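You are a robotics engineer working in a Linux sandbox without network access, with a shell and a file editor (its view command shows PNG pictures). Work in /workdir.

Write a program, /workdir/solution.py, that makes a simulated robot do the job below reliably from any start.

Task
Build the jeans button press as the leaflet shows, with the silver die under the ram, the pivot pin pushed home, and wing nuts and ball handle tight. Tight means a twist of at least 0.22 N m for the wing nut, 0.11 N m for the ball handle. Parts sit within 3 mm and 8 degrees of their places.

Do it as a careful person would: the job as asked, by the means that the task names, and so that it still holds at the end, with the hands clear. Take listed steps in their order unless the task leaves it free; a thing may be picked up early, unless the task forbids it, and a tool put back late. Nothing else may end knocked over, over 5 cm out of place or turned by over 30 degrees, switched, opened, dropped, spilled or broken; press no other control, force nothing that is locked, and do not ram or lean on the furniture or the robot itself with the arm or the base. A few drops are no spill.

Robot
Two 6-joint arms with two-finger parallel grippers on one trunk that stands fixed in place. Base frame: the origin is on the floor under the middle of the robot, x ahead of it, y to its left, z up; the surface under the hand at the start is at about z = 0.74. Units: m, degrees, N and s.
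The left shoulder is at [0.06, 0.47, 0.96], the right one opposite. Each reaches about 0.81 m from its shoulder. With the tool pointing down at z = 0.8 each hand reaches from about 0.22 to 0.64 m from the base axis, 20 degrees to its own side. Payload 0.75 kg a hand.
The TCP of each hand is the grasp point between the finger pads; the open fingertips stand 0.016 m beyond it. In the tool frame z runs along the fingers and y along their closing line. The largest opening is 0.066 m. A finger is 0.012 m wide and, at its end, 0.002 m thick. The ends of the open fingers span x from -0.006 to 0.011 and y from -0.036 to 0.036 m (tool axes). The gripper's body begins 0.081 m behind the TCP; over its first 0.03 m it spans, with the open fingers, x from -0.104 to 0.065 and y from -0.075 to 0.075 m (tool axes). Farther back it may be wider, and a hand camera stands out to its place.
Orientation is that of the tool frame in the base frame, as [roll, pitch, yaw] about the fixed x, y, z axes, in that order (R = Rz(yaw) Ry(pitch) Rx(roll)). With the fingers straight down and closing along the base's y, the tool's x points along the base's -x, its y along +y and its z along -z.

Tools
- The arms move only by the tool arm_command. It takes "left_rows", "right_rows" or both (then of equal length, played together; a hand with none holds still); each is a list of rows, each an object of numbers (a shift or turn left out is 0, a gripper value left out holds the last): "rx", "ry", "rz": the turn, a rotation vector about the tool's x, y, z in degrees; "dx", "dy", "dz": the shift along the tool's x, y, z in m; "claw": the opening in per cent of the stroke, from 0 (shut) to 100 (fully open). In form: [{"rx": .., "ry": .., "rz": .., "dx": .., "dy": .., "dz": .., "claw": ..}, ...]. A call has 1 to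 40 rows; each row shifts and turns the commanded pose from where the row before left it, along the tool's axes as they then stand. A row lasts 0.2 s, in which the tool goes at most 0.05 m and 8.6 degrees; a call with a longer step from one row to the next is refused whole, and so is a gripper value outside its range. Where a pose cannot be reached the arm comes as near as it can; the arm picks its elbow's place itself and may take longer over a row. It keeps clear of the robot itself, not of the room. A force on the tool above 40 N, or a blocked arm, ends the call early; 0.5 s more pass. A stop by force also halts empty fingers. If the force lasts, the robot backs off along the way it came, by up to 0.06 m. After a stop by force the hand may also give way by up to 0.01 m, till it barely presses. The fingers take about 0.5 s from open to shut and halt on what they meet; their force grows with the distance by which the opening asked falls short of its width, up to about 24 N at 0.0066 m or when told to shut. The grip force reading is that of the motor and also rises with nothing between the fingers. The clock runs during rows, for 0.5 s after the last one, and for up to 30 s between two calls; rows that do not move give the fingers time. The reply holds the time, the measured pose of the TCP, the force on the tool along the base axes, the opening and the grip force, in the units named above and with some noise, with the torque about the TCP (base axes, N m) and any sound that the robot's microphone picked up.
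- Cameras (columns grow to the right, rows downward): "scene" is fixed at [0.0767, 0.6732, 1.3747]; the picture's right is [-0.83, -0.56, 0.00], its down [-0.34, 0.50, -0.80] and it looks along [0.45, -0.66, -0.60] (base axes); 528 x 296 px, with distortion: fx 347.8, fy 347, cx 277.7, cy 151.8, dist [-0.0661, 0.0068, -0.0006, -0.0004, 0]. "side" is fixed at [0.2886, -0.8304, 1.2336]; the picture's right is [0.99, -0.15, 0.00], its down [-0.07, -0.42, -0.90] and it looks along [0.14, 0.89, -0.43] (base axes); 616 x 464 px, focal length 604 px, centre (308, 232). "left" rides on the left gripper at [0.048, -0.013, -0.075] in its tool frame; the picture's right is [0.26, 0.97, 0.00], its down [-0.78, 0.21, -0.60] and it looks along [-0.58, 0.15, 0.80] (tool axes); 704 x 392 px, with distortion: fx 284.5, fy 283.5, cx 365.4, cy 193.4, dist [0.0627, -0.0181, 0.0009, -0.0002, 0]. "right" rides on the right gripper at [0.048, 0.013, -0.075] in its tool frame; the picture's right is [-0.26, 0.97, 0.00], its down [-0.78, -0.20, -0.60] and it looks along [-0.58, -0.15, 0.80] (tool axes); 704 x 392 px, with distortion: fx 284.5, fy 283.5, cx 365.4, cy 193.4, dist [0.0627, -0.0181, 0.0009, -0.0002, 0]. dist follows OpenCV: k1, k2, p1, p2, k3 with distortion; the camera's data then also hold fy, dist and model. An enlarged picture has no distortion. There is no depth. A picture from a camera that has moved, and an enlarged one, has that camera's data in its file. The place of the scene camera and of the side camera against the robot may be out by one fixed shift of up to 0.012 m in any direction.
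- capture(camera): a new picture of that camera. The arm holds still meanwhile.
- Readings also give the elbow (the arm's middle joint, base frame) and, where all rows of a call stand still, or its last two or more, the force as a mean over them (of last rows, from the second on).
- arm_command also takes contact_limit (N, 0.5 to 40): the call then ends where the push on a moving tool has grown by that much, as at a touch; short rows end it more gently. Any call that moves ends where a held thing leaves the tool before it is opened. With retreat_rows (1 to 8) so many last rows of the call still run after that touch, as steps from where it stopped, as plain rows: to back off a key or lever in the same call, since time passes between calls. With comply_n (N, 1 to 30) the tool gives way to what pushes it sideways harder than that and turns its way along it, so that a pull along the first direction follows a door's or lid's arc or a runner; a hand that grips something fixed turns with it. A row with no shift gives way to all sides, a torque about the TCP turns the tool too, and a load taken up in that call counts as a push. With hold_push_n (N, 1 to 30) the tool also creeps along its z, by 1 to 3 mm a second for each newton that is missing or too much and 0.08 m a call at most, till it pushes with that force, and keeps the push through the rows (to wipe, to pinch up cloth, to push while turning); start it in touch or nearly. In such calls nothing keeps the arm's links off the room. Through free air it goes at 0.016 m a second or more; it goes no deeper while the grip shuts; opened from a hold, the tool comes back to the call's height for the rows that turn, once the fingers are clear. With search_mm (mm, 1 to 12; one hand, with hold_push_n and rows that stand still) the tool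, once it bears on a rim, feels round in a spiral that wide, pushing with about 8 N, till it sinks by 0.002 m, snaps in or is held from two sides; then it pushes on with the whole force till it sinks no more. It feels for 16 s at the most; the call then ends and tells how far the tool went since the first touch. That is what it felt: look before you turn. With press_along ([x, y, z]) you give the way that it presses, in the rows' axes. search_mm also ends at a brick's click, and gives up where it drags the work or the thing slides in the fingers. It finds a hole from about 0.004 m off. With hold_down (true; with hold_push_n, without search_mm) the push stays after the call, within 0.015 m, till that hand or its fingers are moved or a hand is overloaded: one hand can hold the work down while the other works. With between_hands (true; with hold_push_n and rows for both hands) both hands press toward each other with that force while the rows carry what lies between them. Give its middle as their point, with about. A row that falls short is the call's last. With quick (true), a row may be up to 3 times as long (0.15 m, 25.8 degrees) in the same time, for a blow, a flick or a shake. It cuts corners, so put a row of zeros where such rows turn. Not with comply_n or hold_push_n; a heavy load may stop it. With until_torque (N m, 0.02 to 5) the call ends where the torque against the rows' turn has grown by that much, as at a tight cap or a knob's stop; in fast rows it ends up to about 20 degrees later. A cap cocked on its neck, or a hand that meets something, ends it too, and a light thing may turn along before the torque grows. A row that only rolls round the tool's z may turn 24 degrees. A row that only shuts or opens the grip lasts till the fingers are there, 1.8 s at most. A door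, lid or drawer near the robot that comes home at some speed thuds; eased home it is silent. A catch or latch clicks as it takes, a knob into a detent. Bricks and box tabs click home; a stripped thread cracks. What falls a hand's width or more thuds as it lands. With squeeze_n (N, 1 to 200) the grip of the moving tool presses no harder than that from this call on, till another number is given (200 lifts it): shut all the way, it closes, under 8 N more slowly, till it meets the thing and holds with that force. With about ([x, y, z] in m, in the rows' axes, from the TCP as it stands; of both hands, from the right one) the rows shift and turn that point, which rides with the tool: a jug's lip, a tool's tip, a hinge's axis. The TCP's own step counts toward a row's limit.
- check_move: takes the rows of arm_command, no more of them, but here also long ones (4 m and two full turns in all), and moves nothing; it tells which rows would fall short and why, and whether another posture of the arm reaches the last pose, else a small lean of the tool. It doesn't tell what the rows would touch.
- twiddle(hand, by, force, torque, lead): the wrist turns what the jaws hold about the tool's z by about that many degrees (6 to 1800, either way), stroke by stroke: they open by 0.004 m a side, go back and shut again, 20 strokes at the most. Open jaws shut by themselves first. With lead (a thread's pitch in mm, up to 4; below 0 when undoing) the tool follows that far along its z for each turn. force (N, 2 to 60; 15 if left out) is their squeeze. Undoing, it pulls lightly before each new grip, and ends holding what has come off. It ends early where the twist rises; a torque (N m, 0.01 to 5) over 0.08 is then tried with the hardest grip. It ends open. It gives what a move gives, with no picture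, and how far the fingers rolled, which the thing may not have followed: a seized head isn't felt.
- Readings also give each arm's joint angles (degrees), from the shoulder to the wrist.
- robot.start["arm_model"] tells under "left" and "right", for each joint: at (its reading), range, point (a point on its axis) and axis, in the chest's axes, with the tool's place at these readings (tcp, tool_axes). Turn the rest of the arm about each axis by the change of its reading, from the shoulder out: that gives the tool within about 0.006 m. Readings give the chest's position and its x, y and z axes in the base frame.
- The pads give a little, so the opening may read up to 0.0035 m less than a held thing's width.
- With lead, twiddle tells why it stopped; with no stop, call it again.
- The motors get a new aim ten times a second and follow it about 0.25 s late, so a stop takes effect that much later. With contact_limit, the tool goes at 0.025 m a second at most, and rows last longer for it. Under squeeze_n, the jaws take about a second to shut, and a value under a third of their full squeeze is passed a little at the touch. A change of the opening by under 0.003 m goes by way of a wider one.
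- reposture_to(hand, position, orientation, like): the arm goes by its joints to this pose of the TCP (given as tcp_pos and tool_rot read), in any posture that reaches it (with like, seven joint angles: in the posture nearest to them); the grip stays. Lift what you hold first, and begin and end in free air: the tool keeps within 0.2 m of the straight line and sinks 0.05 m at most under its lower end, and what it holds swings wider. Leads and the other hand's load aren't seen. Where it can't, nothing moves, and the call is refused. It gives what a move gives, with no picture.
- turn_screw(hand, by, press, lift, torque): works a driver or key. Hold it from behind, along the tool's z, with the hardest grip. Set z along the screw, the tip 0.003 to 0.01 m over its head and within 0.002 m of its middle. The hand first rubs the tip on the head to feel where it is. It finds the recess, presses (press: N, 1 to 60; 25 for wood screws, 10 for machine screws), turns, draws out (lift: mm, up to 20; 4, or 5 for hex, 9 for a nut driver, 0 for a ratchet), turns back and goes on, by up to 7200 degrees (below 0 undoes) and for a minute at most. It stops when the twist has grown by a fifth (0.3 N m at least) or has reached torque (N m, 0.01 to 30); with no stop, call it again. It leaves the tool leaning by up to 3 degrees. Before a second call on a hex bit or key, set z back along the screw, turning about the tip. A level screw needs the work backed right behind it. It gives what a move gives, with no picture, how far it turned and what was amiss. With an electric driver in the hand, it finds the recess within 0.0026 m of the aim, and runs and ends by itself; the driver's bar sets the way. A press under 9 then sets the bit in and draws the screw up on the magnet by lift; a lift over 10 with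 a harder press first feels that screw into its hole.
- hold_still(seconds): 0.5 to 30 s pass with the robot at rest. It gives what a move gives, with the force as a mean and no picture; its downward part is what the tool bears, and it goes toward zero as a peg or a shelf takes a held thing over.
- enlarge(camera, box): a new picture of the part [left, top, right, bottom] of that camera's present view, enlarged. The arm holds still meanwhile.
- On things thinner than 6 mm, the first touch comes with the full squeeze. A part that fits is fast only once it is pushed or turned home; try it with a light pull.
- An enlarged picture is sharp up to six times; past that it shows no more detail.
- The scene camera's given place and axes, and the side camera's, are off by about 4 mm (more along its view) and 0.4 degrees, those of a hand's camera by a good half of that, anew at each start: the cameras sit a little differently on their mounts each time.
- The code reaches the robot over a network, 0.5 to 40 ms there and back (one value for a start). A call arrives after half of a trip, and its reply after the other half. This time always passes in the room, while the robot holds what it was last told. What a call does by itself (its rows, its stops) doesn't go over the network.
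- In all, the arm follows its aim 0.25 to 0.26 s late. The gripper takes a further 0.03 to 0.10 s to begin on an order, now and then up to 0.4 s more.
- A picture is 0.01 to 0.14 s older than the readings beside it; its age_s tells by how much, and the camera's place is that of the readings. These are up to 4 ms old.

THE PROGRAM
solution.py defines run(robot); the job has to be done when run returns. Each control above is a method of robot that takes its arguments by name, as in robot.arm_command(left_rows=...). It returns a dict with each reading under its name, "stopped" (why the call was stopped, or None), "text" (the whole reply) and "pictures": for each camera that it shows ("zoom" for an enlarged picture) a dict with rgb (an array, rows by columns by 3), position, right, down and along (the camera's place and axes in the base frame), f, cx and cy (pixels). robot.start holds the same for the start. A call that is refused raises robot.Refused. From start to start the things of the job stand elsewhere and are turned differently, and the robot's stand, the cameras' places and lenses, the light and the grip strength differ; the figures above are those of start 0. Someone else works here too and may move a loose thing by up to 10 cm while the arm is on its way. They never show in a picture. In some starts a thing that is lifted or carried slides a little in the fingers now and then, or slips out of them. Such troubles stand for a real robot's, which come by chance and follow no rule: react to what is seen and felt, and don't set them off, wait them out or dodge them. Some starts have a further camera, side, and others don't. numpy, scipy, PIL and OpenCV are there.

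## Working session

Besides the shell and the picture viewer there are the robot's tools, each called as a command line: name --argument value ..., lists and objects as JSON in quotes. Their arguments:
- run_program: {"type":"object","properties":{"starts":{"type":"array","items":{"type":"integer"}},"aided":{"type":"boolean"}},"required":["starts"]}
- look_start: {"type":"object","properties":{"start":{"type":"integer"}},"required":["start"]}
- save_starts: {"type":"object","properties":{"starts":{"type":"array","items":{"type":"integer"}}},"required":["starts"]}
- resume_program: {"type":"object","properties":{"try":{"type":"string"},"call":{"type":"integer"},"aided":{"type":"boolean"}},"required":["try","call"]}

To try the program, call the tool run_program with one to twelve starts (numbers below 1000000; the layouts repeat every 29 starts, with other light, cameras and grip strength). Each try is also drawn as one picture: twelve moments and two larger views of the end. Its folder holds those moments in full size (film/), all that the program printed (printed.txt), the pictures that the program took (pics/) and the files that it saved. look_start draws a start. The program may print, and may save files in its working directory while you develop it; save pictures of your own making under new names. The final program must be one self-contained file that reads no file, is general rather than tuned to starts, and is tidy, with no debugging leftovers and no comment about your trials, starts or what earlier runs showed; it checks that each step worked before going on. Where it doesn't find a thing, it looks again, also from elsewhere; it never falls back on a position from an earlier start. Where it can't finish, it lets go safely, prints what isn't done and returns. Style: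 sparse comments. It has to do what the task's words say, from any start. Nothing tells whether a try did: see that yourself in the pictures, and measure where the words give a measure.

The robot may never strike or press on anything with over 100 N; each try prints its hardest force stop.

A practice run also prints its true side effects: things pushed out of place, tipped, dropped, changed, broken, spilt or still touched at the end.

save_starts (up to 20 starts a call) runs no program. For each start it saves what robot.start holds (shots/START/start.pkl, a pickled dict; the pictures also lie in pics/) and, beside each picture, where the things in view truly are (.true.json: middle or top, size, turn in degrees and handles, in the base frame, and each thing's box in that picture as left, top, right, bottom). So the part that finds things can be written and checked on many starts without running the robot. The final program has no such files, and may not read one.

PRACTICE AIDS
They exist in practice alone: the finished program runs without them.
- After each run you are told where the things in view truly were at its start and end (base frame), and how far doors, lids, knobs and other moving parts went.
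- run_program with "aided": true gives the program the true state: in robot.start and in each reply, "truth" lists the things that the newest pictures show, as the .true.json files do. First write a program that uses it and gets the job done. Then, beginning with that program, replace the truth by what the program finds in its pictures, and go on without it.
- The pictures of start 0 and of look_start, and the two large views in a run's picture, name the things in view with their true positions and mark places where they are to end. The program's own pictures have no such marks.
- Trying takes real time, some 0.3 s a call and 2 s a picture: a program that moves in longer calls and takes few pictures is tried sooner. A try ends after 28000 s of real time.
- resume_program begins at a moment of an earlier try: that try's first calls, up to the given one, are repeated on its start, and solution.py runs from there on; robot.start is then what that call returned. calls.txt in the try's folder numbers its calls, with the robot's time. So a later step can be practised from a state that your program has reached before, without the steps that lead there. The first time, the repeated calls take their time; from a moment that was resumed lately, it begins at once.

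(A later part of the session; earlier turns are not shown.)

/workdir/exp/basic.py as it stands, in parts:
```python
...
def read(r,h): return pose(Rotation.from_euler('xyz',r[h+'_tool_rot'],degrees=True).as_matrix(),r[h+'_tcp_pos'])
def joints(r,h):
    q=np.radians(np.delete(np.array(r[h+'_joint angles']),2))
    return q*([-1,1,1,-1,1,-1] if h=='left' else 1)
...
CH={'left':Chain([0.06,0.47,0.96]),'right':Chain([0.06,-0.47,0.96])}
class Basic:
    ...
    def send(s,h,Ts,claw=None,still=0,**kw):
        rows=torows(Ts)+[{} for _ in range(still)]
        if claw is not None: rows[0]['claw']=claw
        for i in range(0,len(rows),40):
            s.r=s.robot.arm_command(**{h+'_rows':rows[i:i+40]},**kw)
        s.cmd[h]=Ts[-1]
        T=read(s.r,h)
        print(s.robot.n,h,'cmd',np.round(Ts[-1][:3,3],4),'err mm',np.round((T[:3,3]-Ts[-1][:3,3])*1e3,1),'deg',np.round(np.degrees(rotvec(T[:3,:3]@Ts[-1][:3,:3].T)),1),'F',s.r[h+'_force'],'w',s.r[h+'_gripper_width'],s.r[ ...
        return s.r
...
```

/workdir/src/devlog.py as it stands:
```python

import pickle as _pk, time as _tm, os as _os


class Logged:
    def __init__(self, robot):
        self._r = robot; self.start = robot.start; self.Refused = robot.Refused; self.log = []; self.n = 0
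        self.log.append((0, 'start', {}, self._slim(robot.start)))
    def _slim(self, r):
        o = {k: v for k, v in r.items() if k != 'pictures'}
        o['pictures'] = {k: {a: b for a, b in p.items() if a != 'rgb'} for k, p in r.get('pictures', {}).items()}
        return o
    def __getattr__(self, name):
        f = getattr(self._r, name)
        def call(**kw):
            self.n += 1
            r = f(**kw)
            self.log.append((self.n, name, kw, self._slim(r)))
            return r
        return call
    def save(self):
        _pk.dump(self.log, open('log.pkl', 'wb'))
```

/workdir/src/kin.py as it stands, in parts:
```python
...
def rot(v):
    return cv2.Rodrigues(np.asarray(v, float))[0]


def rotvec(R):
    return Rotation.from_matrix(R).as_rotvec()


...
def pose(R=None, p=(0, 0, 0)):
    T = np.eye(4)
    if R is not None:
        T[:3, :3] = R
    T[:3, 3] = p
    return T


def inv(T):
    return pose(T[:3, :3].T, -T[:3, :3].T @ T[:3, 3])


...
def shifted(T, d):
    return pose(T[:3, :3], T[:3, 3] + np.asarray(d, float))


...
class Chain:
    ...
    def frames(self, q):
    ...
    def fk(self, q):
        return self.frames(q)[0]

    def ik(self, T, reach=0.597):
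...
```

```bash
cd /workdir; cat > src/cam.py <<'EOF'


class View:
    """A picture with its lens; T takes camera coordinates to the world."""

    def __init__(self, pic):
        self.rgb = np.asarray(pic['rgb'])
        self.h, self.w = self.rgb.shape[:2]
        self.f = np.array([pic['f'], pic.get('fy', pic['f'])], float)
        self.c = np.array([pic['cx'], pic['cy']], float) - PIXEL_CENTRE
        self.dist = np.array(pic.get('dist', [0] * 5), float)
        u, _, vt = np.linalg.svd(np.column_stack([pic['right'], pic['down'], pic['along']]))
        self.told = pose(u @ vt, pic['position'])
        self.T = self.told.copy()

    def _warp(self, n):
        k1, k2, p1, p2, k3 = self.dist
        x, y = n[..., 0], n[..., 1]
        r = np.minimum(x * x + y * y, 2.6)
        g = 1 + r * (k1 + r * (k2 + r * k3))
        return np.stack([x * g + 2 * p1 * x * y + p2 * (r + 2 * x * x),
                         y * g + p1 * (r + 2 * y * y) + 2 * p2 * x * y], -1)

    def pixels(self, C):
        n = C[..., :2] / np.maximum(C[..., 2:], 1e-4)
        return (self._warp(n) if self.dist.any() else n) * self.f + self.c

    def project(self, P):
        return self.pixels((np.asarray(P, float) - self.T[:3, 3]) @ self.T[:3, :3])

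    def normalised(self, px):
        d = (np.asarray(px, float) - self.c) / self.f
        n = d
        for _ in range(8 if self.dist.any() else 0):
            n = n + d - self._warp(n)
        return np.concatenate([n, np.ones_like(n[..., :1])], -1)

    def on_level(self, px, z):
        d = self.normalised(px) @ self.T[:3, :3].T
        return self.T[:3, 3] + d * ((z - self.T[2, 3]) / np.minimum(d[..., 2:], -1e-6))

    def inside(self, px, margin=0):
        return ((px[..., 0] >= margin) & (px[..., 0] <= self.w - 1 - margin)
                & (px[..., 1] >= margin) & (px[..., 1] <= self.h - 1 - margin))


def sample(img, px):
    px = np.asarray(px, np.float32)
    flat = px.reshape(-1, 2)
    pad = -len(flat) % 256
    flat = np.concatenate([flat, np.zeros((pad, 2), np.float32)]).reshape(-1, 256, 2)
    if not len(flat):
        return np.zeros(px.shape[:-1] + img.shape[2:], img.dtype)
    out = cv2.remap(img, flat, None, cv2.INTER_LINEAR, borderMode=cv2.BORDER_REPLICATE)
    out = out.reshape((-1,) + img.shape[2:])
    return out[:len(out) - pad].reshape(px.shape[:-1] + img.shape[2:])


def grid_marks(view, sigma=1.0):
    """Points on thin pale lines over an even grey ground, and the lines' directions."""
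    col = cv2.GaussianBlur(view.rgb.astype(np.float32), (0, 0), sigma)
    g = np.log(col.mean(2) + 8)
    xx, yy = cv2.Sobel(g, -1, 2, 0, ksize=3) / 4, cv2.Sobel(g, -1, 0, 2, ksize=3) / 4
    xy = cv2.Sobel(g, -1, 1, 1, ksize=3) / 4
    strength = np.hypot((xx - yy) / 2, xy) - (xx + yy) / 2
    a, b = cv2.GaussianBlur((yy - xx) / 2, (0, 0), 2), cv2.GaussianBlur(-xy, (0, 0), 2)
    v, u = np.nonzero((strength > 0.008) & (np.hypot(a, b) > 0.0018))
    angle = np.arctan2(b[v, u], a[v, u]) / 2
    n = np.column_stack([np.cos(angle), np.sin(angle)])
    p = np.column_stack([u, v]).astype(float)
    lo, mid, hi = sample(strength, p - n), strength[v, u], sample(strength, p + n)
    keep = (mid > lo) & (mid >= hi) & view.inside(p, 5)
    p, n = p[keep], n[keep]
    p = p + n * (0.5 * (lo - hi) / np.minimum(lo - 2 * mid + hi, -1e-9))[keep, None]
    one, two, top = sample(col, p - 3.5 * sigma * n), sample(col, p + 3.5 * sigma * n), sample(col, p)
    level = one.mean(1) + 5
    keep = ((np.abs(one - two).max(1) < 0.1 * level) & (np.ptp(one, axis=1) < 0.42 * level)
            & (one[:, 0] < 1.17 * one[:, 2]) & (level > 35) & (level < 215) & (top.mean(1) < 1.6 * level))
    return p[keep], np.column_stack([-n[keep, 1], n[keep, 0]])


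def level_by_grid(view, p, t, R):
    """Turns R till the marks' directions run along the world's x and y."""
    n = np.cross(view.normalised(p), view.normalised(p + t))
    n /= np.linalg.norm(n, axis=1, keepdims=True)
    for width in (0.2, 0.14, 0.1, 0.07, 0.05, 0.04, 0.03, 0.03):
        m = n @ R.T
        axis = (np.abs(m[:, 1]) < np.abs(m[:, 0])).astype(int)
        r = m[np.arange(len(m)), axis]
        J = np.cross(m, np.eye(3)[axis])
        w = 1 / (1 + (r / width) ** 2) ** 2
        R = rot(-np.linalg.solve((J.T * w) @ J + 0.5 * np.eye(3), J.T @ (w * r))) @ R
    return R, 1 - axis, np.abs(r) < 0.09


def grid_residuals(T, rays, across, focal):
    """Distance in pixels of each mark from the nearest grid line, and its change with the pose."""
    d = rays @ T[:3, :3].T
    hit = T[:3, 3] + d * ((BOARD_Z - T[2, 3]) / np.minimum(d[:, 2:], -1e-3))
    i = np.arange(len(d))
    line = np.round((hit[i, across] - GRID_ORIGIN[across]) / GRID) * GRID + GRID_ORIGIN[across]
    foot = hit.copy()
    foot[i, across] = line
    arm = foot - T[:3, 3]
    n = np.cross(arm, np.eye(3)[1 - across])
    n /= np.linalg.norm(n, axis=1, keepdims=True)
    dist = np.linalg.norm(arm, axis=1)
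    e = d / np.linalg.norm(d, axis=1, keepdims=True)
    r = focal * np.sum(n * e, 1)
    J = focal * np.hstack([n / dist[:, None], np.cross(e, n)])
    spacing = focal * GRID * np.abs(n[i, across]) / dist
    return r, J, spacing, hit


def nudge(T, x):
    return pose(rot(x[3:]) @ T[:3, :3], T[:3, 3] + x[:3])


def fit_grid(view, T, spread=0.1):
    """Camera pose from the board's grid, near T. Returns the pose, its information matrix and the marks' places."""
    p, t = grid_marks(view)
    ray = view.normalised(p) @ T[:3, :3].T
    keep = ray[:, 2] < -0.35 * np.linalg.norm(ray, axis=1)
    p, t = p[keep], t[keep]
    if len(p) < 200:
        return None
    R, across, good = level_by_grid(view, p, t, T[:3, :3])
    rays, across = view.normalised(p[good]), across[good]
    if min(np.sum(across == 0), np.sum(across == 1)) < 60:
        return None
    d = rays @ R.T
    slope = d[:, :2] / -d[:, 2:]
    centre = np.median(slope, 0)
    weight = np.exp(-np.sum((slope - centre) ** 2, 1) / (2 * (0.07 / (T[2, 3] - BOARD_Z)) ** 2))
    heights = (T[2, 3] - BOARD_Z) * np.exp(np.linspace(-spread, spread, 41))
    sums = [np.exp(2j * np.pi / GRID * np.outer(heights, slope[across == k, k])) @ weight[across == k] for k in (0, 1)]
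    best = np.argmax(np.abs(sums[0]) + np.abs(sums[1]))
    place = np.array([GRID_ORIGIN[k] - np.angle(sums[k][best]) * GRID / (2 * np.pi) for k in (0, 1)])
    tcp = T[:3, 3] - (R - T[:3, :3]) @ [0, 0, 0.09]
    place += np.round((tcp[:2] - place) / GRID) * GRID
    T = pose(R, [*place, BOARD_Z + heights[best]])
    apart = np.linalg.norm(slope - centre, axis=1) * heights[best]
    for radius, width in ((0.06, 0.2), (0.08, 0.15), (0.12, 0.12), (0.18, 0.1), (0.3, 0.06), (0.5, 0.04), (0.5, 0.03)):
        r, J, spacing, hit = grid_residuals(T, rays, across, view.f[0])
        scale = np.maximum(width * spacing, 0.4) if radius < 0.3 else np.clip(width * spacing, 0.4, 1.0)
        w = (spacing > 6) / (1 + (r / scale) ** 2) ** 2 / (1 + (apart / radius) ** 6)
        H = (J.T * w) @ J
        T = nudge(T, -np.linalg.solve(H + np.diag([1e3] * 3 + [3e3] * 3), J.T @ (w * r)))
    r, J, spacing, hit = grid_residuals(T, rays, across, view.f[0])
    near = (np.abs(r) < 0.8) & (spacing > 6)
    if min(np.sum(near & (across == k)) for k in (0, 1)) < 60 or near.sum() < 0.55 * np.sum(spacing > 6):
        return None
    return T, H, hit[near], float(np.sqrt(np.mean(r[near] ** 2))), near.sum() / np.sum(spacing > 6)
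EOF
cat > tools.py <<'EOF'
import pickle,glob,json,sys,os
import numpy as np
from PIL import Image
def lib(*names,**consts):
    g=dict(consts)
    for n in names: exec(compile(open(n).read(),n,'exec'),g)
    g.update(consts)
    return g
def load_run(d):
    log=pickle.load(open(d+'/log.pkl','rb'))
    files=sorted([f for f in glob.glob(d+'/pics/*.png') if not os.path.basename(f).startswith('000')],key=lambda f:int(os.path.basename(f).split('_')[0]))
    out=[];k=0;last=log[0][3]
    for n,name,kw,r in log[1:]:
        if 'left_tcp_pos' in r: last=r
        for cam,p in r['pictures'].items():
            p=dict(p); p['file']=files[k]; k+=1
            out.append(dict(n=n,cam=kw.get('camera',cam),zoom=cam=='zoom',pic=p,state=last))
    return log,out
def rgb(p):
    p=dict(p); p['rgb']=np.array(Image.open(p['file']).convert('RGB')); return p
EOF
cat > an1.py <<'EOF'
from tools import *
import time
g=lib('src/kin.py','src/cam.py','exp/basic.py',PIXEL_CENTRE=0.5,BOARD_Z=0.746,GRID=0.02,GRID_ORIGIN=np.array([0.492,-0.02])); globals().update(g)
res=[]
for d in sys.argv[1:]:
    log,pics=load_run(d)
    for e in pics:
        v=View(rgb(e['pic'])); t=time.time()
        f=fit_grid(v,v.T)
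        if f is None: print(e['n'],e['cam'],'none'); continue
        T,H,hit,rms,frac=f
        tool=read(e['state'],e['cam']); X=inv(tool)@v.told
        tt=T@inv(X)
        if d==sys.argv[1]: print(e['n'],e['cam'],len(hit),'%.2f %.2f'%(rms,frac),'dtcp',np.round((tt[:3,3]-tool[:3,3])*1e3,1),'rot(tool)',np.round(np.degrees(rotvec(tool[:3,:3].T@tt[:3,:3])),1),'q',np.round(np.degrees(joints(e['state'],e['cam']))))
        res.append(dict(run=d,cam=e['cam'],T=T,told=v.told,tool=tool,q=joints(e['state'],e['cam']),n=e['n'],H=H,frac=frac))
pickle.dump(res,open('tmp/cal.pkl','wb'))
EOF
python3 an1.py runs/004_start0 runs/004_start29 runs/004_start58
```

```text
64 left 4624 0.21 0.98 dtcp [ 2.8 -0.1  2. ] rot(tool) [ 1.3  1.2 -2.5] q [-36.  46.  52.  -0.  83. -74.]
66 left 2939 0.17 0.97 dtcp [-19.9 -17.7   2. ] rot(tool) [-0.2  1.3 -2.9] q [ -67.   40.   54.   18.   62. -146.]
68 left 4801 0.17 0.98 dtcp [17.7  2.5  1.9] rot(tool) [-0.9  0.7 -2.9] q [-41.  43.  51.  -0.  64. 168.]
70 left 3764 0.18 0.97 dtcp [-1.2 15.8  2.3] rot(tool) [ 0.4 -1.3 -2.5] q [-30.  39.  61.  -1.  84.  54.]
72 left 1967 0.20 0.99 dtcp [16.2  1.6  2.6] rot(tool) [-0.8  0.8 -3. ] q [-33.  10.  97.  -4.  56. 164.]
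74 left 2146 0.20 0.97 dtcp [-4.4 16.9  2.5] rot(tool) [-0.5 -0.9 -2.8] q [-46.  14.  97.   0.  64.  89.]
76 left 1640 0.16 0.99 dtcp [ 0.2 -2.3  5. ] rot(tool) [ 0.8 -0.6 -3.4] q [-60.  14. 106.   5.  26.  -2.]
78 left 3123 0.17 0.95 dtcp [-16.5   1.9   3.9] rot(tool) [ 1.3  0.4 -3.2] q [-44.  14.  97. -20.  39. -75.]
80 left 2969 0.20 0.97 dtcp [ 1.5 -2.6  0.9] rot(tool) [ 1.2  1.2 -2.6] q [-55.  26.  80.   2.  81. -74.]
82 left 2073 0.22 0.97 dtcp [-17.9  -3.6   1.1] rot(tool) [ 1.7  0.3 -2.1] q [-45.  46.  42.   3. 100. -32.]
84 left 3283 0.21 0.94 dtcp [-3.1 -3.5  1.9] rot(tool) [-0.1 -1.1 -2.8] q [-42.  38.  71.   6.  64.  72.]
86 left 2679 0.21 0.97 dtcp [ 1.2 -3.7  3.2] rot(tool) [ 1.2 -0.2 -3.2] q [-39.  16. 104.   5.  50. -14.]
88 left 2603 0.18 0.97 dtcp [-4.  -1.5  2.4] rot(tool) [-1.  -0.6 -2.5] q [-43.  37.  64.   0.  80. 121.]
90 left 1467 0.17 0.95 dtcp [-2.8 16.8  3.3] rot(tool) [ 0.2 -1.2 -2.8] q [-48.  24.  75.  -1.  66.  56.]
92 left 2431 0.16 0.97 dtcp [-18.3  20.    2.9] rot(tool) [ 0.9  1.4 -2.8] q [-60.  24.  74.  -0.  65. -97.]
94 left 2364 0.17 0.98 dtcp [ 1.5 -2.1  0.6] rot(tool) [ 1.4  1.3 -2.1] q [-59.  39.  51.   4. 101. -75.]
96 left 2755 0.18 0.97 dtcp [ 1.9 -3.7  2. ] rot(tool) [ 1.3  1.  -2.7] q [-47.  11.  97.  -0.  74. -61.]
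98 left 2504 0.17 0.98 dtcp [ 0.7 -3.2  5.1] rot(tool) [ 0.3 -0.8 -3.4] q [-35.   5. 117. -14.  38.  36.]
100 left 4252 0.21 0.98 dtcp [ 2.6 -0.4  2.1] rot(tool) [ 1.1  1.3 -2.8] q [-42.  34.  72.  -1.  72. -83.]
102 left 3338 0.18 0.99 dtcp [2.4 0.1 1.6] rot(tool) [ 1.   1.4 -2.1] q [-36.  46.  44.   1.  99. -88.]
104 left 2282 0.22 0.96 dtcp [ 1.7 -2.6  3.2] rot(tool) [ 1.5  0.3 -3.1] q [-40.  20. 101.   6.  52. -34.]
106 left 1348 0.22 0.95 dtcp [ 1.9 -3.3  3.8] rot(tool) [ 1.5  0.1 -2.9] q [-39.  21.  79.   3.  66. -22.]
108 left 1503 0.19 0.96 dtcp [-19.6 -22.    3.4] rot(tool) [ 1.4 -0.1 -3. ] q [-53.  31.  66.  11.  56. -28.]
110 left 2112 0.17 0.95 dtcp [-23.   -0.3   3.2] rot(tool) [-0.9  0.1 -3. ] q [-29.  19.  87. -12.  54. 130.]
113 right 1570 0.14 0.94 dtcp [ -0.3 -19.2  -3.2] rot(tool) [-0.3  2.5 -2.2] q [ 32.  24.  78.  16.  54. -77.]
115 right 1300 0.20 0.97 dtcp [-19.1  21.3   2.1] rot(tool) [ 2.4 -1.5 -0.6] q [61. 39. 44. -9. 84. 41.]
117 right 2355 0.16 0.97 dtcp [-17.3  17.9   0.8] rot(tool) [ 3.1  1.1 -1.3] q [ 42.   5. 100.  -0.  75.  -7.]
119 right 3624 0.14 0.96 dtcp [  3.4 -22.3   1.2] rot(tool) [ 1.8  2.9 -0.6] q [ 42.  16.  82.   0.  86. -48.]
121 right 2996 0.13 0.92 dtcp [-16.6 -19.8   0.8] rot(tool) [-1.   3.  -0.6] q [ 37.  36.  48.  -1.  85. -98.]
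123 right 2824 0.15 0.96 dtcp [-18.6   1.3   0.8] rot(tool) [ 2.  -2.6 -0.3] q [46. 35. 59.  1. 92. 63.]
125 right 3928 0.16 0.98 dtcp [23.3  2.1  0.7] rot(tool) [-3.   0.2 -1.1] q [  36.   34.   57.    1.   77. -167.]
127 right 1761 0.17 0.95 dtcp [-19.    0.3   0.8] rot(tool) [ 3.3  0.  -0.4] q [36. 30. 58. -1. 89. 13.]
129 right 1530 0.13 0.96 dtcp [ 0.4  1.2 -1. ] rot(tool) [ 1.5  0.9 -2.7] q [ 46.  -7. 116.   0.  41.  -7.]
131 right 3654 0.14 0.97 dtcp [ 3.5 -0.5  1. ] rot(tool) [-2.3  2.6 -0.3] q [  27.   29.   61.    1.   91. -122.]
133 right 1586 0.17 0.97 dtcp [-17.8   1.8   2.5] rot(tool) [ 2.7 -0.8 -1.4] q [42. 17. 80. -9. 71. 32.]
135 right none
137 right 2409 0.13 0.96 dtcp [1.8 2.8 1.7] rot(tool) [ 0.8 -2.3 -1.7] q [ 46.  15.  82. -10.  64.  81.]
139 right 5333 0.15 0.96 dtcp [-1.4  5.3 -1.2] rot(tool) [-0.8 -1.6 -2.5] q [ 46.  28.  72.  14.  43. 143.]
141 right 2688 0.17 0.95 dtcp [  3.4 -20.8   1.4] rot(tool) [ 0.7  3.1 -1.1] q [ 44.  27.  69.  -4.  77. -68.]
143 right 3795 0.14 0.98 dtcp [2.8 2.6 0.3] rot(tool) [-2.9 -1.4 -0.6] q [ 31.  39.  48.   3.  86. 165.]
146 right 4530 0.13 0.97 dtcp [3.7 4.8 3.3] rot(tool) [-1.9  0.3 -2.5] q [  44.    7.  100.  -18.   47. -164.]
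149 right 4265 0.14 0.96 dtcp [ 21.2 -16.5  -1.3] rot(tool) [-2.3 -1.1 -1.9] q [ 34.  28.  67.  13.  60. 171.]
151 right 3046 0.13 0.97 dtcp [-19.2   0.2   0.7] rot(tool) [ 3.   1.4 -0.2] q [ 35.  38.  47.   0.  92. -12.]
153 right 1330 0.13 0.98 dtcp [-19.5   0.6  -2.4] rot(tool) [-0.8  2.2 -2.5] q [ 48.  16.  94.  17.  47. -86.]
155 right 3786 0.15 0.98 dtcp [3.  1.9 0.4] rot(tool) [-2.2 -2.  -1.6] q [ 33.  16.  87.   2.  68. 149.]
157 right 2566 0.18 0.98 dtcp [ 23.7 -18.5   0.7] rot(tool) [-2.8  0.  -1.9] q [  29.   12.   89.    1.   64. -168.]
159 right 1300 0.16 0.94 dtcp [-17.8 -19.9  -0.6] rot(tool) [ 0.8  2.8 -1.4] q [ 42.  26.  63.   3.  71. -59.]
161 right 3165 0.17 0.97 dtcp [  3.4 -21.2   1.2] rot(tool) [ 0.3  3.4 -0.7] q [ 37.  26.  70.  -0.  85. -74.]
```

```bash
cd /workdir; python3 - <<'EOF'
import re
s=open('src/cam.py').read()
s=s.replace("""    tcp = T[:3, 3] - (R - T[:3, :3]) @ [0, 0, 0.09]
    place += np.round((tcp[:2] - place) / GRID) * GRID""","""    expected = T[:3, 3] - (R - T[:3, :3]) @ [0, 0, 0.09]
    place += np.round((expected[:2] - place) / GRID) * GRID""")
open('src/cam.py','w').write(s)
EOF
cat > an2.py <<'EOF'
from tools import *
from scipy.optimize import least_squares
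g=lib('src/kin.py','src/cam.py','exp/basic.py'); globals().update(g)
np.set_printoptions(linewidth=200,suppress=True,precision=2)
res=pickle.load(open('tmp/cal.pkl','rb'))
for r in res:
    X=inv(r['tool'])@r['told']; tt=r['T']@inv(X)
    r['T'][:2,3]-=np.round((tt[:2,3]-r['tool'][:2,3])/0.02)*0.02
    r['X']=X
    r['qq']=CH[r['cam']].ik(r['tool'],0.61)
print('ik vs joints',np.degrees(np.array([r['qq']-r['q'] for r in res if r['qq'] is not None])).std(0),np.degrees(np.array([r['qq']-r['q'] for r in res if r['qq'] is not None])).mean(0))
for h in('left','right'):
    X=np.mean([r['X'] for r in res if r['cam']==h and r['run']==res[0]['run']],0); print(np.array2string(X,precision=5))
    X=np.mean([r['X'] for r in res if r['cam']==h and r['run']==res[-1]['run']],0); print(np.array2string(X,precision=5))
def torque(ch,q):
    T,ax,pt=ch.frames(q)
    ms=[(0.8,(pt[1]+pt[2])/2,1),(0.6,(pt[2]+pt[3])/2,2),(0.9,pt[3]+T[:3,2]*0.07,5)]
    return np.array([sum(m*9.81*np.cross(c-pt[j],[0,0,-1])@ax[j] for m,c,l in ms if j<=l) for j in range(6)])
def fit(rs,model,n):
    def f(x):
        o=[]
        for r in rs:
            P=model(x,r); 
            tcpP=P@inv(r['X']); tcpT=r['T']@inv(r['X'])
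            o.append(np.r_[(tcpT[:3,3]-tcpP[:3,3])*1e3,np.degrees(rotvec(tcpT[:3,:3]@tcpP[:3,:3].T))*3])
        return np.r_[np.ravel(o),x*3]
    s=least_squares(f,np.zeros(n),loss='soft_l1')
    e=s.fun[:len(rs)*6].reshape(-1,6)
    return s.x,e
def m1(x,r):
    ch=CH[r['cam']]; return shifted(ch.fk(r['q']+x[:6])@inv(ch.fk(r['q']))@r['tool'],x[12:15])@pose(rot(x[6:9]),x[9:12])@r['X']
def m2(x,r):
    ch=CH[r['cam']]; t=torque(ch,r['q']); return shifted(ch.fk(r['q']+x[:6]+np.r_[0,x[15:19]*t[1:5],0])@inv(ch.fk(r['q']))@r['tool'],x[12:15])@pose(rot(x[6:9]),x[9:12])@r['X']
def m3(x,r):
    ch=CH[r['cam']]; t=torque(ch,r['q']); A=ch.fk(r['q']+x[:6]+np.r_[0,x[15:19]*t[1:5],0])@inv(ch.fk(r['q']))@r['tool']
    B=ch.fk(r['q']+x[19:25])@inv(ch.fk(r['q']))@r['tool']
    A[:3,3]=B[:3,3]
    return shifted(A,x[12:15])@pose(rot(x[6:9]),x[9:12])@r['X']
for run in sorted({r['run'] for r in res}):
  for h in('left','right'):
    rs=[r for r in res if r['run']==run and r['cam']==h]
    for m,n in((m1,15),(m2,19),(m3,25)):
        x,e=fit(rs,m,n)
        print(run[-7:],h,m.__name__,len(rs),'rms mm',e[:,:3].std(0),'deg',e[:,3:].std(0)/3,'dq',np.degrees(x[:6]),'cam',np.degrees(x[6:9]),x[9:12]*1e3,'sh',x[12:15]*1e3,np.degrees(x[15:]))
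EOF
python3 an2.py
```

```text
ik vs joints [0.03 0.05 0.06 0.06 0.07 0.08] [-0.01 -0.08  0.1   0.01 -0.03 -0.02]
[[ 0.25556 -0.77545 -0.57738  0.04821]
 [ 0.96679  0.20514  0.15241 -0.0128 ]
 [ 0.00025 -0.59715  0.80212 -0.07437]
 [ 0.       0.       0.       1.     ]]
[[ 0.256   -0.77583 -0.57667  0.04759]
 [ 0.96668  0.2056   0.15253 -0.01259]
 [ 0.00023 -0.5965   0.80261 -0.07472]
 [ 0.       0.       0.       1.     ]]
[[-0.25607 -0.77575 -0.57675  0.04774]
 [ 0.96666 -0.2054  -0.15291  0.01275]
 [ 0.00016 -0.59667  0.80248 -0.07454]
 [ 0.       0.       0.       1.     ]]
[[-0.25605 -0.77563 -0.57692  0.04756]
 [ 0.96666 -0.20553 -0.15272  0.01262]
 [-0.00012 -0.59679  0.8024  -0.07428]
 [ 0.       0.       0.       1.     ]]
_start0 left m1 24 rms mm [0.23 0.32 0.29] deg [0.08 0.07 0.04] dq [ 0.44  0.06 -0.08 -1.27 -0.72 -3.01] cam [0.25 0.21 1.14] [-3.   -1.38 -1.92] sh [-2.58  0.61  0.35] []
_start0 left m2 24 rms mm [0.22 0.3  0.29] deg [0.08 0.08 0.04] dq [ 0.44 -0.13 -0.09 -1.27 -0.67 -3.3 ] cam [0.25 0.21 1.42] [-2.97 -1.4  -1.95] sh [-2.36  0.43 -0.17] [ 0.01  0.01  0.06 -0.05]
_start0 left m3 24 rms mm [0.22 0.29 0.3 ] deg [0.06 0.07 0.04] dq [ 0.32  0.47  0.47 -1.25 -0.94 -0.53] cam [ 0.25  0.19 -1.47] [-3.06 -1.24 -2.03] sh [-2.65  0.51 -0.03] [ 0.   -0.22  0.47 -0.09  0.51  0.05 -0.12 -1.43 -0.66 -2.14]
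_start0 right m1 23 rms mm [0.18 0.23 0.24] deg [0.06 0.05 0.03] dq [ 1.04  0.06  0.11 -3.24  0.48 -1.12] cam [-0.    0.11  1.76] [ 1.68  0.26 -0.08] sh [2.84 3.53 1.74] []
_start0 right m2 23 rms mm [0.18 0.22 0.22] deg [0.06 0.05 0.03] dq [ 1.05  0.18  0.52 -3.24  0.46 -1.5 ] cam [-0.    0.11  2.15] [ 1.66  0.25 -0.04] sh [2.7  3.35 2.01] [-0.01 -0.13  0.25  0.11]
_start0 right m3 23 rms mm [0.18 0.22 0.21] deg [0.06 0.05 0.03] dq [ 1.1  -0.63 -0.63 -3.25  0.54  0.27] cam [-0.    0.11  0.42] [ 1.68  0.21 -0.05] sh [2.49 3.46 1.1 ] [-0.02  0.43  0.36 -0.35  1.04 -0.    0.11 -3.3   0.39 -2.59]
start29 left m1 24 rms mm [0.25 0.38 0.21] deg [0.07 0.06 0.05] dq [ 0.38  0.06 -0.13 -1.22 -0.8  -1.59] cam [ 0.01  0.23 -0.39] [0.68 1.63 3.92] sh [-2.88  0.6   0.58] []
start29 left m2 24 rms mm [0.25 0.37 0.21] deg [0.08 0.06 0.05] dq [ 0.38 -0.02 -0.01 -1.22 -0.78 -1.53] cam [ 0.01  0.23 -0.45] [0.69 1.63 3.98] sh [-2.81  0.54  0.4 ] [ 0.01 -0.03  0.08  0.07]
start29 left m3 24 rms mm [0.22 0.34 0.22] deg [0.07 0.05 0.05] dq [ 0.27  0.13  0.13 -1.18 -0.85 -0.2 ] cam [ 0.01  0.24 -1.9 ] [0.69 1.62 3.83] sh [-2.85  0.78  0.53] [-0.02 -0.05  0.21 -0.04  0.45  0.12 -0.21 -1.47 -0.72 -2.2 ]
start29 right m1 24 rms mm [0.34 0.48 0.34] deg [0.11 0.1  0.04] dq [ 1.03 -0.06  0.21 -3.38  0.41  1.3 ] cam [-0.45 -0.22 -0.58] [-2.09 -0.64  5.65] sh [1.62 2.49 1.57] []
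start29 right m2 24 rms mm [0.35 0.46 0.32] deg [0.1  0.09 0.04] dq [ 1.04 -0.34  0.63 -3.37  0.42  1.04] cam [-0.43 -0.22 -0.3 ] [-2.08 -0.66  6.12] sh [1.95 2.73 1.33] [ 0.02 -0.1   0.46  0.37]
start29 right m3 24 rms mm [0.33 0.47 0.32] deg [0.1  0.09 0.04] dq [ 0.92  0.59  0.59 -3.35  0.24  0.96] cam [-0.43 -0.22 -0.34] [-2.05 -0.68  5.69] sh [2.05 1.81 1.37] [ 0.04 -0.34  0.46  0.56  1.06 -0.07  0.19 -3.18  0.39 -0.78]
start58 left m1 24 rms mm [0.36 0.36 0.28] deg [0.09 0.09 0.04] dq [ 0.39  0.03 -0.18 -1.18 -0.65 -1.81] cam [-0.01  0.2   0.02] [ 3.11 -2.18 -2.  ] sh [-2.67  0.91 -0.49] []
start58 left m2 24 rms mm [0.35 0.35 0.28] deg [0.09 0.09 0.04] dq [ 0.38  0.01 -0.15 -1.17 -0.6  -1.69] cam [-0.01  0.2  -0.12] [ 3.1  -2.19 -2.33] sh [-2.55  0.87 -0.99] [ 0.   -0.01 -0.   -0.22]
start58 left m3 24 rms mm [0.34 0.36 0.28] deg [0.08 0.08 0.04] dq [ 0.4   0.63  0.63 -1.17 -0.81 -0.38] cam [-0.02  0.2  -1.4 ] [ 3.03 -2.28 -1.96] sh [-2.53  1.2  -0.63] [-0.   -0.35 -0.08  0.19  0.41  0.05 -0.24 -1.34 -0.6  -1.35]
start58 right m1 24 rms mm [0.29 0.41 0.35] deg [0.08 0.06 0.03] dq [ 1.13  0.01  0.02 -3.27  0.51  1.83] cam [ 0.02  0.05 -0.88] [ 4.29 -1.16 -0.75] sh [2.06 2.71 0.5 ] []
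start58 right m2 24 rms mm [0.3  0.41 0.34] deg [0.08 0.07 0.03] dq [ 1.13 -0.03 -0.48 -3.27  0.49  2.  ] cam [ 0.02  0.05 -1.05] [ 4.28 -1.18 -0.57] sh [2.12 2.76 0.7 ] [ 0.    0.15 -0.   -0.06]
start58 right m3 24 rms mm [0.29 0.4  0.36] deg [0.07 0.07 0.03] dq [ 1.1   0.69  0.69 -3.27  0.5   1.49] cam [ 0.03  0.07 -0.57] [ 4.28 -1.13 -0.76] sh [1.88 2.67 0.17] [ 0.04 -0.47 -0.68  0.51  1.15 -0.02  0.03 -3.36  0.45  0.71]
```

```bash
cd /workdir
cat > an3.py <<'EOF'
from tools import *
g=lib('src/kin.py','src/cam.py','exp/basic.py'); globals().update(g)
np.set_printoptions(linewidth=200,suppress=True,precision=2)
def torque(ch,q):
    T,ax,pt=ch.frames(q)
    ms=[(0.8,(pt[1]+pt[2])/2,1),(0.6,(pt[2]+pt[3])/2,2),(0.9,pt[3]+T[:3,2]*0.07,5)]
    return np.array([sum(m*9.81*np.cross(c-pt[j],[0,0,-1])@ax[j] for m,c,l in ms if j<=l) for j in range(6)])
data=[]
for d in ['runs/004_start0','runs/004_start29','runs/004_start58']:
    log,pics=load_run(d)
    cmd={h:read(log[0][3],h) for h in CH}
    for n,name,kw,r in log[1:]:
        if name!='arm_command': continue
        h='left' if 'left_rows' in kw else 'right'
        qs=[CH[h].ik(cmd[h],0.61)]
        for row in kw[h+'_rows']:
            cmd[h]=cmd[h]@pose(rot(np.radians([row.get(k,0) for k in('rx','ry','rz')])),[row.get(k,0) for k in('dx','dy','dz')])
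            qs.append(CH[h].ik(cmd[h],0.61))
        qm=CH[h].ik(read(r,h),0.61)
        if qm is None or qs[0] is None: continue
        data.append((d,h,n,qs[-1],qs[-1]-qs[0],qm-qs[-1],torque(CH[h],qs[-1]),len(qs)))
        if d.endswith('start29') and 2<=n<=42: print(n,'cmd',np.degrees(qs[-1]-data[[x[0] for x in data].index(d)+1][3]) if n>2 else '','err',np.degrees(qm-qs[-1]))
import cv2
img=np.full((600,1500,3),255,np.uint8)
cols={'runs/004_start0':(255,0,0),'runs/004_start29':(0,160,0),'runs/004_start58':(0,0,255)}
for j in range(6):
    ox,oy=(j%3)*500,(j//3)*300
    cv2.line(img,(ox,oy+150),(ox+490,oy+150),(0,0,0));cv2.line(img,(ox+250,oy),(ox+250,oy+290),(0,0,0))
    for k in(-1,-.5,.5,1): cv2.line(img,(ox,int(oy+150-k*100)),(ox+490,int(oy+150-k*100)),(200,200,200))
    for d,h,n,q,dq,e,t,nr in data:
        if n<63: continue
        x=np.sign(dq[j])*abs(t[j])*35 if j in(1,) else np.sign(dq[j])*abs(t[j])*55 if j==2 else np.degrees(dq[j])/nr*(30 if j==5 else 60)
        cv2.circle(img,(int(ox+250+x),int(oy+150-np.degrees(e[j])*100)),3,cols[d],-1 if h=='left' else 1)
cv2.imwrite('tmp/a.png',img)
EOF
python3 an3.py
```

```text
2 cmd  err [-0.37 -0.2  -0.13 -0.07  0.13 -0.7 ]
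3 cmd [ 0.09  0.14 -0.2  -0.02  0.07  0.1 ] err [-0.26 -0.41  0.25 -0.03 -0.14 -0.41]
4 cmd [ 0.18  0.28 -0.41 -0.03  0.13  0.19] err [-0.26 -0.49  0.4  -0.03 -0.21 -0.41]
5 cmd [ 0.27  0.42 -0.62 -0.05  0.2   0.28] err [-0.25 -0.67  0.63 -0.03 -0.26 -0.4 ]
6 cmd [ 0.36  0.56 -0.82 -0.07  0.26  0.38] err [-0.18 -0.75  0.76 -0.06 -0.32 -0.22]
7 cmd [ 0.45  0.7  -1.03 -0.08  0.33  0.47] err [-0.16 -0.73  0.66  0.04 -0.33 -0.24]
8 cmd [ 0.54  0.84 -1.24 -0.1   0.4   0.57] err [-0.17 -0.78  0.61  0.04 -0.33 -0.25]
9 cmd [ 0.45  0.7  -1.03 -0.08  0.33  0.47] err [-0.08 -0.62  0.33  0.02 -0.21 -0.15]
10 cmd [ 0.36  0.56 -0.82 -0.07  0.26  0.38] err [ 0.02 -0.46  0.1   0.01 -0.14 -0.05]
11 cmd [ 0.27  0.42 -0.62 -0.05  0.2   0.28] err [ 0.11 -0.32 -0.11 -0.01 -0.07  0.04]
12 cmd [ 0.18  0.28 -0.41 -0.03  0.13  0.19] err [ 0.13 -0.18 -0.2  -0.01 -0.12  0.07]
13 cmd [ 0.09  0.14 -0.2  -0.02  0.07  0.1 ] err [ 0.09 -0.03 -0.16 -0.01 -0.11  0.03]
14 cmd [0. 0. 0. 0. 0. 0.] err [ 0.16  0.16 -0.43 -0.13  0.07  0.14]
15 cmd [-0.09 -0.14  0.2   0.02 -0.06 -0.1 ] err [ 0.1   0.27 -0.21 -0.11 -0.05  0.08]
16 cmd [-0.18 -0.28  0.41  0.03 -0.13 -0.19] err [ 0.09  0.36 -0.37 -0.11  0.01  0.07]
17 cmd [-0.27 -0.42  0.61  0.05 -0.19 -0.29] err [ 0.18  0.52 -0.31 -0.13  0.09  0.16]
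18 cmd [-0.37 -0.55  0.81  0.07 -0.26 -0.38] err [ 0.17  0.67 -0.49 -0.13  0.12  0.15]
19 cmd [-0.27 -0.42  0.61  0.05 -0.19 -0.29] err [ 0.08  0.51 -0.25 -0.11  0.04  0.05]
20 cmd [-0.18 -0.28  0.41  0.03 -0.13 -0.19] err [-0.03  0.36 -0.02 -0.09 -0.04 -0.06]
21 cmd [-0.09 -0.14  0.2   0.02 -0.06 -0.1 ] err [-0.12  0.22  0.17 -0.07 -0.09 -0.15]
22 cmd [0. 0. 0. 0. 0. 0.] err [-0.21  0.07  0.35 -0.06 -0.12 -0.25]
23 cmd [ 0.1  -0.13  0.19 -0.02 -0.06  0.1 ] err [-0.2   0.2   0.14 -0.04 -0.04 -0.34]
24 cmd [ 0.19 -0.26  0.38 -0.04 -0.12  0.2 ] err [-0.2   0.34 -0.06 -0.04  0.02 -0.35]
25 cmd [ 0.29 -0.39  0.57 -0.05 -0.18  0.31] err [-0.22  0.47 -0.24 -0.05  0.07 -0.26]
26 cmd [ 0.39 -0.52  0.76 -0.07 -0.24  0.41] err [-0.25  0.53 -0.25  0.06  0.12 -0.33]
27 cmd [ 0.49 -0.65  0.95 -0.09 -0.3   0.51] err [-0.23  0.7  -0.45  0.06  0.15 -0.31]
28 cmd [ 0.58 -0.78  1.14 -0.11 -0.36  0.62] err [-0.2   0.82 -0.49  0.05  0.17 -0.27]
29 cmd [ 0.49 -0.65  0.95 -0.09 -0.3   0.51] err [-0.09  0.66 -0.2   0.03  0.04 -0.16]
30 cmd [ 0.39 -0.52  0.76 -0.07 -0.24  0.41] err [ 0.01  0.53 -0.02  0.01 -0.01 -0.06]
31 cmd [ 0.29 -0.39  0.57 -0.05 -0.18  0.31] err [ 0.1   0.41  0.14 -0.   -0.05  0.04]
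32 cmd [ 0.19 -0.26  0.38 -0.04 -0.12  0.2 ] err [ 0.19  0.29  0.3  -0.02 -0.09  0.13]
33 cmd [ 0.1  -0.13  0.19 -0.02 -0.06  0.1 ] err [ 0.11  0.08  0.56 -0.01 -0.24  0.05]
34 cmd [0. 0. 0. 0. 0. 0.] err [ 0.18 -0.02  0.67 -0.02 -0.25  0.12]
35 cmd [-0.1   0.13 -0.19  0.02  0.06 -0.1 ] err [ 0.15 -0.13  0.56 -0.12 -0.23  0.13]
36 cmd [-0.19  0.26 -0.39  0.04  0.12 -0.2 ] err [ 0.19 -0.28  0.7  -0.13 -0.22  0.17]
37 cmd [-0.29  0.39 -0.58  0.05  0.19 -0.3 ] err [ 0.24 -0.4   0.59 -0.14 -0.19  0.22]
38 cmd [-0.38  0.53 -0.78  0.07  0.25 -0.4 ] err [ 0.22 -0.54  0.43 -0.14 -0.18  0.2 ]
39 cmd [-0.29  0.39 -0.58  0.05  0.19 -0.3 ] err [ 0.12 -0.41  0.19 -0.12 -0.08  0.09]
40 cmd [-0.19  0.26 -0.39  0.04  0.12 -0.2 ] err [ 0.01 -0.26 -0.03 -0.1  -0.01 -0.02]
41 cmd [-0.1   0.13 -0.19  0.02  0.06 -0.1 ] err [-0.08 -0.13 -0.21 -0.08  0.03 -0.12]
42 cmd [0. 0. 0. 0. 0. 0.] err [-0.18  0.01 -0.39 -0.06  0.08 -0.22]
```

View /workdir/tmp/a.png

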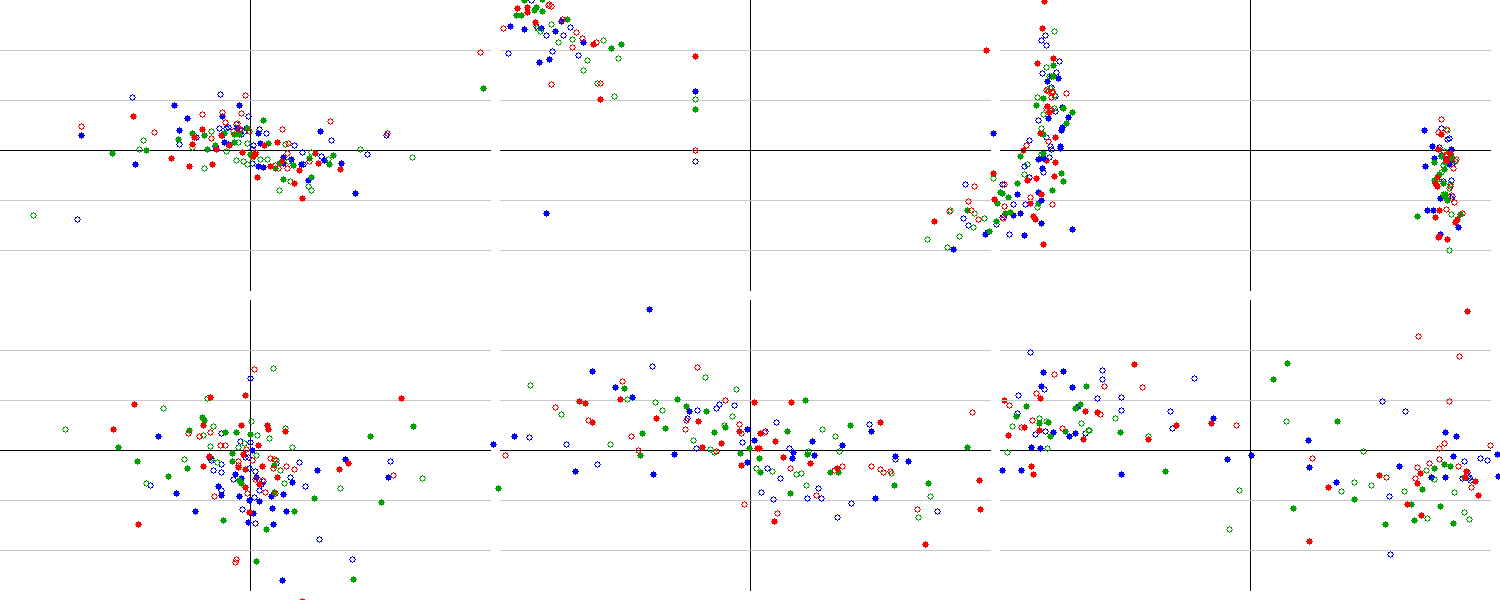

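```bash
cd /workdir; cat > an4.py <<'EOF'
from tools import *
g=lib('src/kin.py','src/cam.py','exp/basic.py'); globals().update(g)
np.set_printoptions(linewidth=200,suppress=True,precision=2)
def torque(ch,q):
    T,ax,pt=ch.frames(q)
    ms=[(0.8,(pt[1]+pt[2])/2,1),(0.6,(pt[2]+pt[3])/2,2),(0.9,pt[3]+T[:3,2]*0.07,5)]
    return np.array([sum(m*9.81*np.cross(c-pt[j],[0,0,-1])@ax[j] for m,c,l in ms if j<=l) for j in range(6)])
for d in ['runs/004_start0','runs/004_start29','runs/004_start58']:
    data=[]
    log,pics=load_run(d)
    cmd={h:read(log[0][3],h) for h in CH}
    for n,name,kw,r in log[1:]:
        if name!='arm_command': continue
        h='left' if 'left_rows' in kw else 'right'
        qs=[CH[h].ik(cmd[h],0.61)]
        for row in kw[h+'_rows']:
            cmd[h]=cmd[h]@pose(rot(np.radians([row.get(k,0) for k in('rx','ry','rz')])),[row.get(k,0) for k in('dx','dy','dz')])
            qs.append(CH[h].ik(cmd[h],0.61))
        qm=CH[h].ik(read(r,h),0.61)
        if qm is None or qs[0] is None or h+'_mean force' not in r or n<63: continue
        T,ax,pt=CH[h].frames(qm)
        tau=np.cross(ax,T[:3,3]-pt)@r[h+'_mean force']+ax@r[h+'_ft_torque']
        data.append((h,qs[-1]-qs[0],qs[-1]-qm,torque(CH[h],qs[-1]),tau))
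    for h in CH:
        dq,lag,G,tau=[np.array([x[k] for x in data if x[0]==h]) for k in(1,2,3,4)]
        print(d,h)
        for j in range(6):
            A=np.c_[lag[:,j],G[:,j],np.ones(len(G))]; c=np.linalg.lstsq(A,tau[:,j],rcond=None)[0]
            m=abs(dq[:,j])>0.04; s=np.sign(dq[:,j])
            B=np.c_[s,s*abs(G[:,j]),G[:,j],np.ones(len(G))][m]; b=np.linalg.lstsq(B,np.degrees(lag[m,j]),rcond=None)[0]
            print('  j',j,'tau=',c,'res %.2f'%(A@c-tau[:,j]).std(),' lag deg=',b,'res %.2f'%(B@b-np.degrees(lag[m,j])).std(),'G %.1f'%abs(G[:,j]).mean(),'pos %.2f neg %.2f'%(np.degrees(lag[m&(s>0),j]).mean(),np.degrees(lag[m&(s<0),j]).mean()))
EOF
python3 an4.py
```

```text
runs/004_start0 left
  j 0 tau= [-9.09  0.   -0.02] res 0.18  lag deg= [ 0.16  0.    0.   -0.03] res 0.17 G 0.0 pos 0.12 neg -0.19
  j 1 tau= [10.36  0.13 -0.58] res 0.37  lag deg= [ 0.97  0.02 -0.28  1.56] res 0.20 G 6.9 pos 0.61 neg -1.35
  j 2 tau= [-112.68    0.87   -2.9 ] res 1.07  lag deg= [ 1.36 -0.31  0.66 -2.25] res 0.31 G 3.5 pos 0.33 neg -0.22
  j 3 tau= [-4.29  0.02  0.01] res 0.06  lag deg= [ 0.12 -2.63 -1.59  0.37] res 0.20 G 0.0 pos 0.43 neg 0.31
  j 4 tau= [ 7.72 -2.46  0.33] res 0.90  lag deg= [ 0.06  0.58 -0.49 -0.09] res 0.33 G 0.1 pos 0.01 neg -0.34
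  j 5 tau= [ 0.32  0.   -0.  ] res 0.02  lag deg= [ 0.2  0.  -0.  -0.1] res 0.27 G 0.0 pos 0.11 neg -0.30
runs/004_start0 right
  j 0 tau= [-7.95  0.    0.01] res 0.15  lag deg= [ 0.13  0.    0.   -0.11] res 0.14 G 0.0 pos 0.02 neg -0.25
  j 1 tau= [10.76  0.12 -0.34] res 0.32  lag deg= [ 1.66 -0.09 -0.2   0.93] res 0.21 G 6.7 pos 0.50 neg -1.36
  j 2 tau= [-91.9    3.24 -11.79] res 1.08  lag deg= [-1.46  0.5   0.73 -2.81] res 0.37 G 3.6 pos 0.17 neg -0.50
  j 3 tau= [-0.41  0.28 -0.01] res 0.06  lag deg= [-0.   12.46 10.61  0.32] res 0.25 G 0.0 pos 0.47 neg 0.15
  j 4 tau= [4.83 1.04 0.01] res 0.98  lag deg= [ 0.24 -0.82 -1.56  0.17] res 0.28 G 0.1 pos 0.24 neg -0.23
  j 5 tau= [ 0.02  0.   -0.  ] res 0.02  lag deg= [ 0.27  0.    0.   -0.17] res 0.24 G 0.0 pos 0.10 neg -0.45
runs/004_start29 left
  j 0 tau= [-28.21   0.    -0.06] res 0.19  lag deg= [0.09 0.   0.   0.  ] res 0.12 G 0.0 pos 0.10 neg -0.09
  j 1 tau= [ 2.8   0.11 -0.6 ] res 0.35  lag deg= [ 1.66 -0.07 -0.27  1.41] res 0.15 G 6.7 pos 0.46 neg -1.40
  j 2 tau= [-115.75   -0.61    2.32] res 1.00  lag deg= [-0.2   0.14 -0.28  1.03] res 0.30 G 3.5 pos 0.34 neg -0.26
  j 3 tau= [-2.23  0.    0.02] res 0.06  lag deg= [  0.26 -15.62 -15.11   0.3 ] res 0.33 G 0.1 pos 0.51 neg 0.08
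  j 4 tau= [-21.83  -1.99   0.3 ] res 0.84  lag deg= [ 0.06  0.64  0.15 -0.1 ] res 0.23 G 0.2 pos 0.04 neg -0.29
  j 5 tau= [-0.28 -0.    0.  ] res 0.02  lag deg= [ 0.3   0.   -0.    0.02] res 0.36 G 0.0 pos 0.31 neg -0.28
runs/004_start29 right
  j 0 tau= [-15.41   0.     0.05] res 0.15  lag deg= [0.09 0.   0.   0.07] res 0.14 G 0.0 pos 0.16 neg -0.01
  j 1 tau= [8.12 0.01 0.23] res 0.27  lag deg= [ 0.72  0.05 -0.27  1.28] res 0.17 G 5.9 pos 0.61 neg -1.12
  j 2 tau= [-94.89   4.4  -16.08] res 0.68  lag deg= [ 2.62 -0.59  1.21 -4.54] res 0.29 G 3.6 pos 0.30 neg -0.49
  j 3 tau= [-3.    0.32  0.01] res 0.05  lag deg= [ 0.02  0.97 -0.25 -0.01] res 0.22 G 0.1 pos 0.09 neg -0.09
  j 4 tau= [21.53  3.04 -0.54] res 0.75  lag deg= [ 0.01  0.91 -0.67  0.1 ] res 0.23 G 0.2 pos 0.16 neg -0.34
  j 5 tau= [-1.89  0.    0.  ] res 0.02  lag deg= [0.24 0.   0.   0.1 ] res 0.24 G 0.0 pos 0.34 neg -0.14
runs/004_start58 left
  j 0 tau= [-12.25   0.    -0.08] res 0.11  lag deg= [0.1  0.   0.   0.06] res 0.15 G 0.0 pos 0.16 neg -0.04
  j 1 tau= [ 5.89  0.14 -0.6 ] res 0.28  lag deg= [-0.25  0.21 -0.25  1.03] res 0.26 G 7.0 pos 0.45 neg -1.62
  j 2 tau= [-57.1    1.49  -5.12] res 1.05  lag deg= [-3.34  1.04 -0.68  2.55] res 0.46 G 3.6 pos 0.47 neg -0.43
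  j 3 tau= [-3.94  0.34  0.01] res 0.04  lag deg= [ 0.05 -5.15 -4.64 -0.05] res 0.32 G 0.0 pos -0.03 neg -0.00
  j 4 tau= [40.38  1.37 -0.03] res 0.90  lag deg= [ 0.1   0.36 -0.1  -0.1 ] res 0.29 G 0.2 pos 0.04 neg -0.29
  j 5 tau= [-1.86  0.    0.  ] res 0.02  lag deg= [ 0.32 -0.   -0.    0.09] res 0.24 G 0.0 pos 0.42 neg -0.23
runs/004_start58 right
  j 0 tau= [-14.01   0.    -0.08] res 0.12  lag deg= [ 0.12  0.    0.   -0.13] res 0.13 G 0.0 pos -0.01 neg -0.26
  j 1 tau= [ 9.74  0.09 -0.25] res 0.25  lag deg= [ 0.8   0.03 -0.17  0.69] res 0.27 G 6.2 pos 0.48 neg -1.23
  j 2 tau= [-76.97  -0.45   1.46] res 1.13  lag deg= [-2.09  0.66  0.79 -2.96] res 0.28 G 3.6 pos 0.26 neg -0.41
  j 3 tau= [-1.73  0.23  0.02] res 0.04  lag deg= [-0.27  9.99  4.81  0.27] res 0.31 G 0.0 pos 0.25 neg 0.25
  j 4 tau= [-10.53  -2.78   0.44] res 0.84  lag deg= [ 0.46 -1.33 -0.49 -0.03] res 0.22 G 0.2 pos 0.23 neg -0.28
  j 5 tau= [-1.81  0.   -0.  ] res 0.02  lag deg= [ 0.18 -0.    0.   -0.26] res 0.36 G 0.0 pos -0.08 neg -0.44
```

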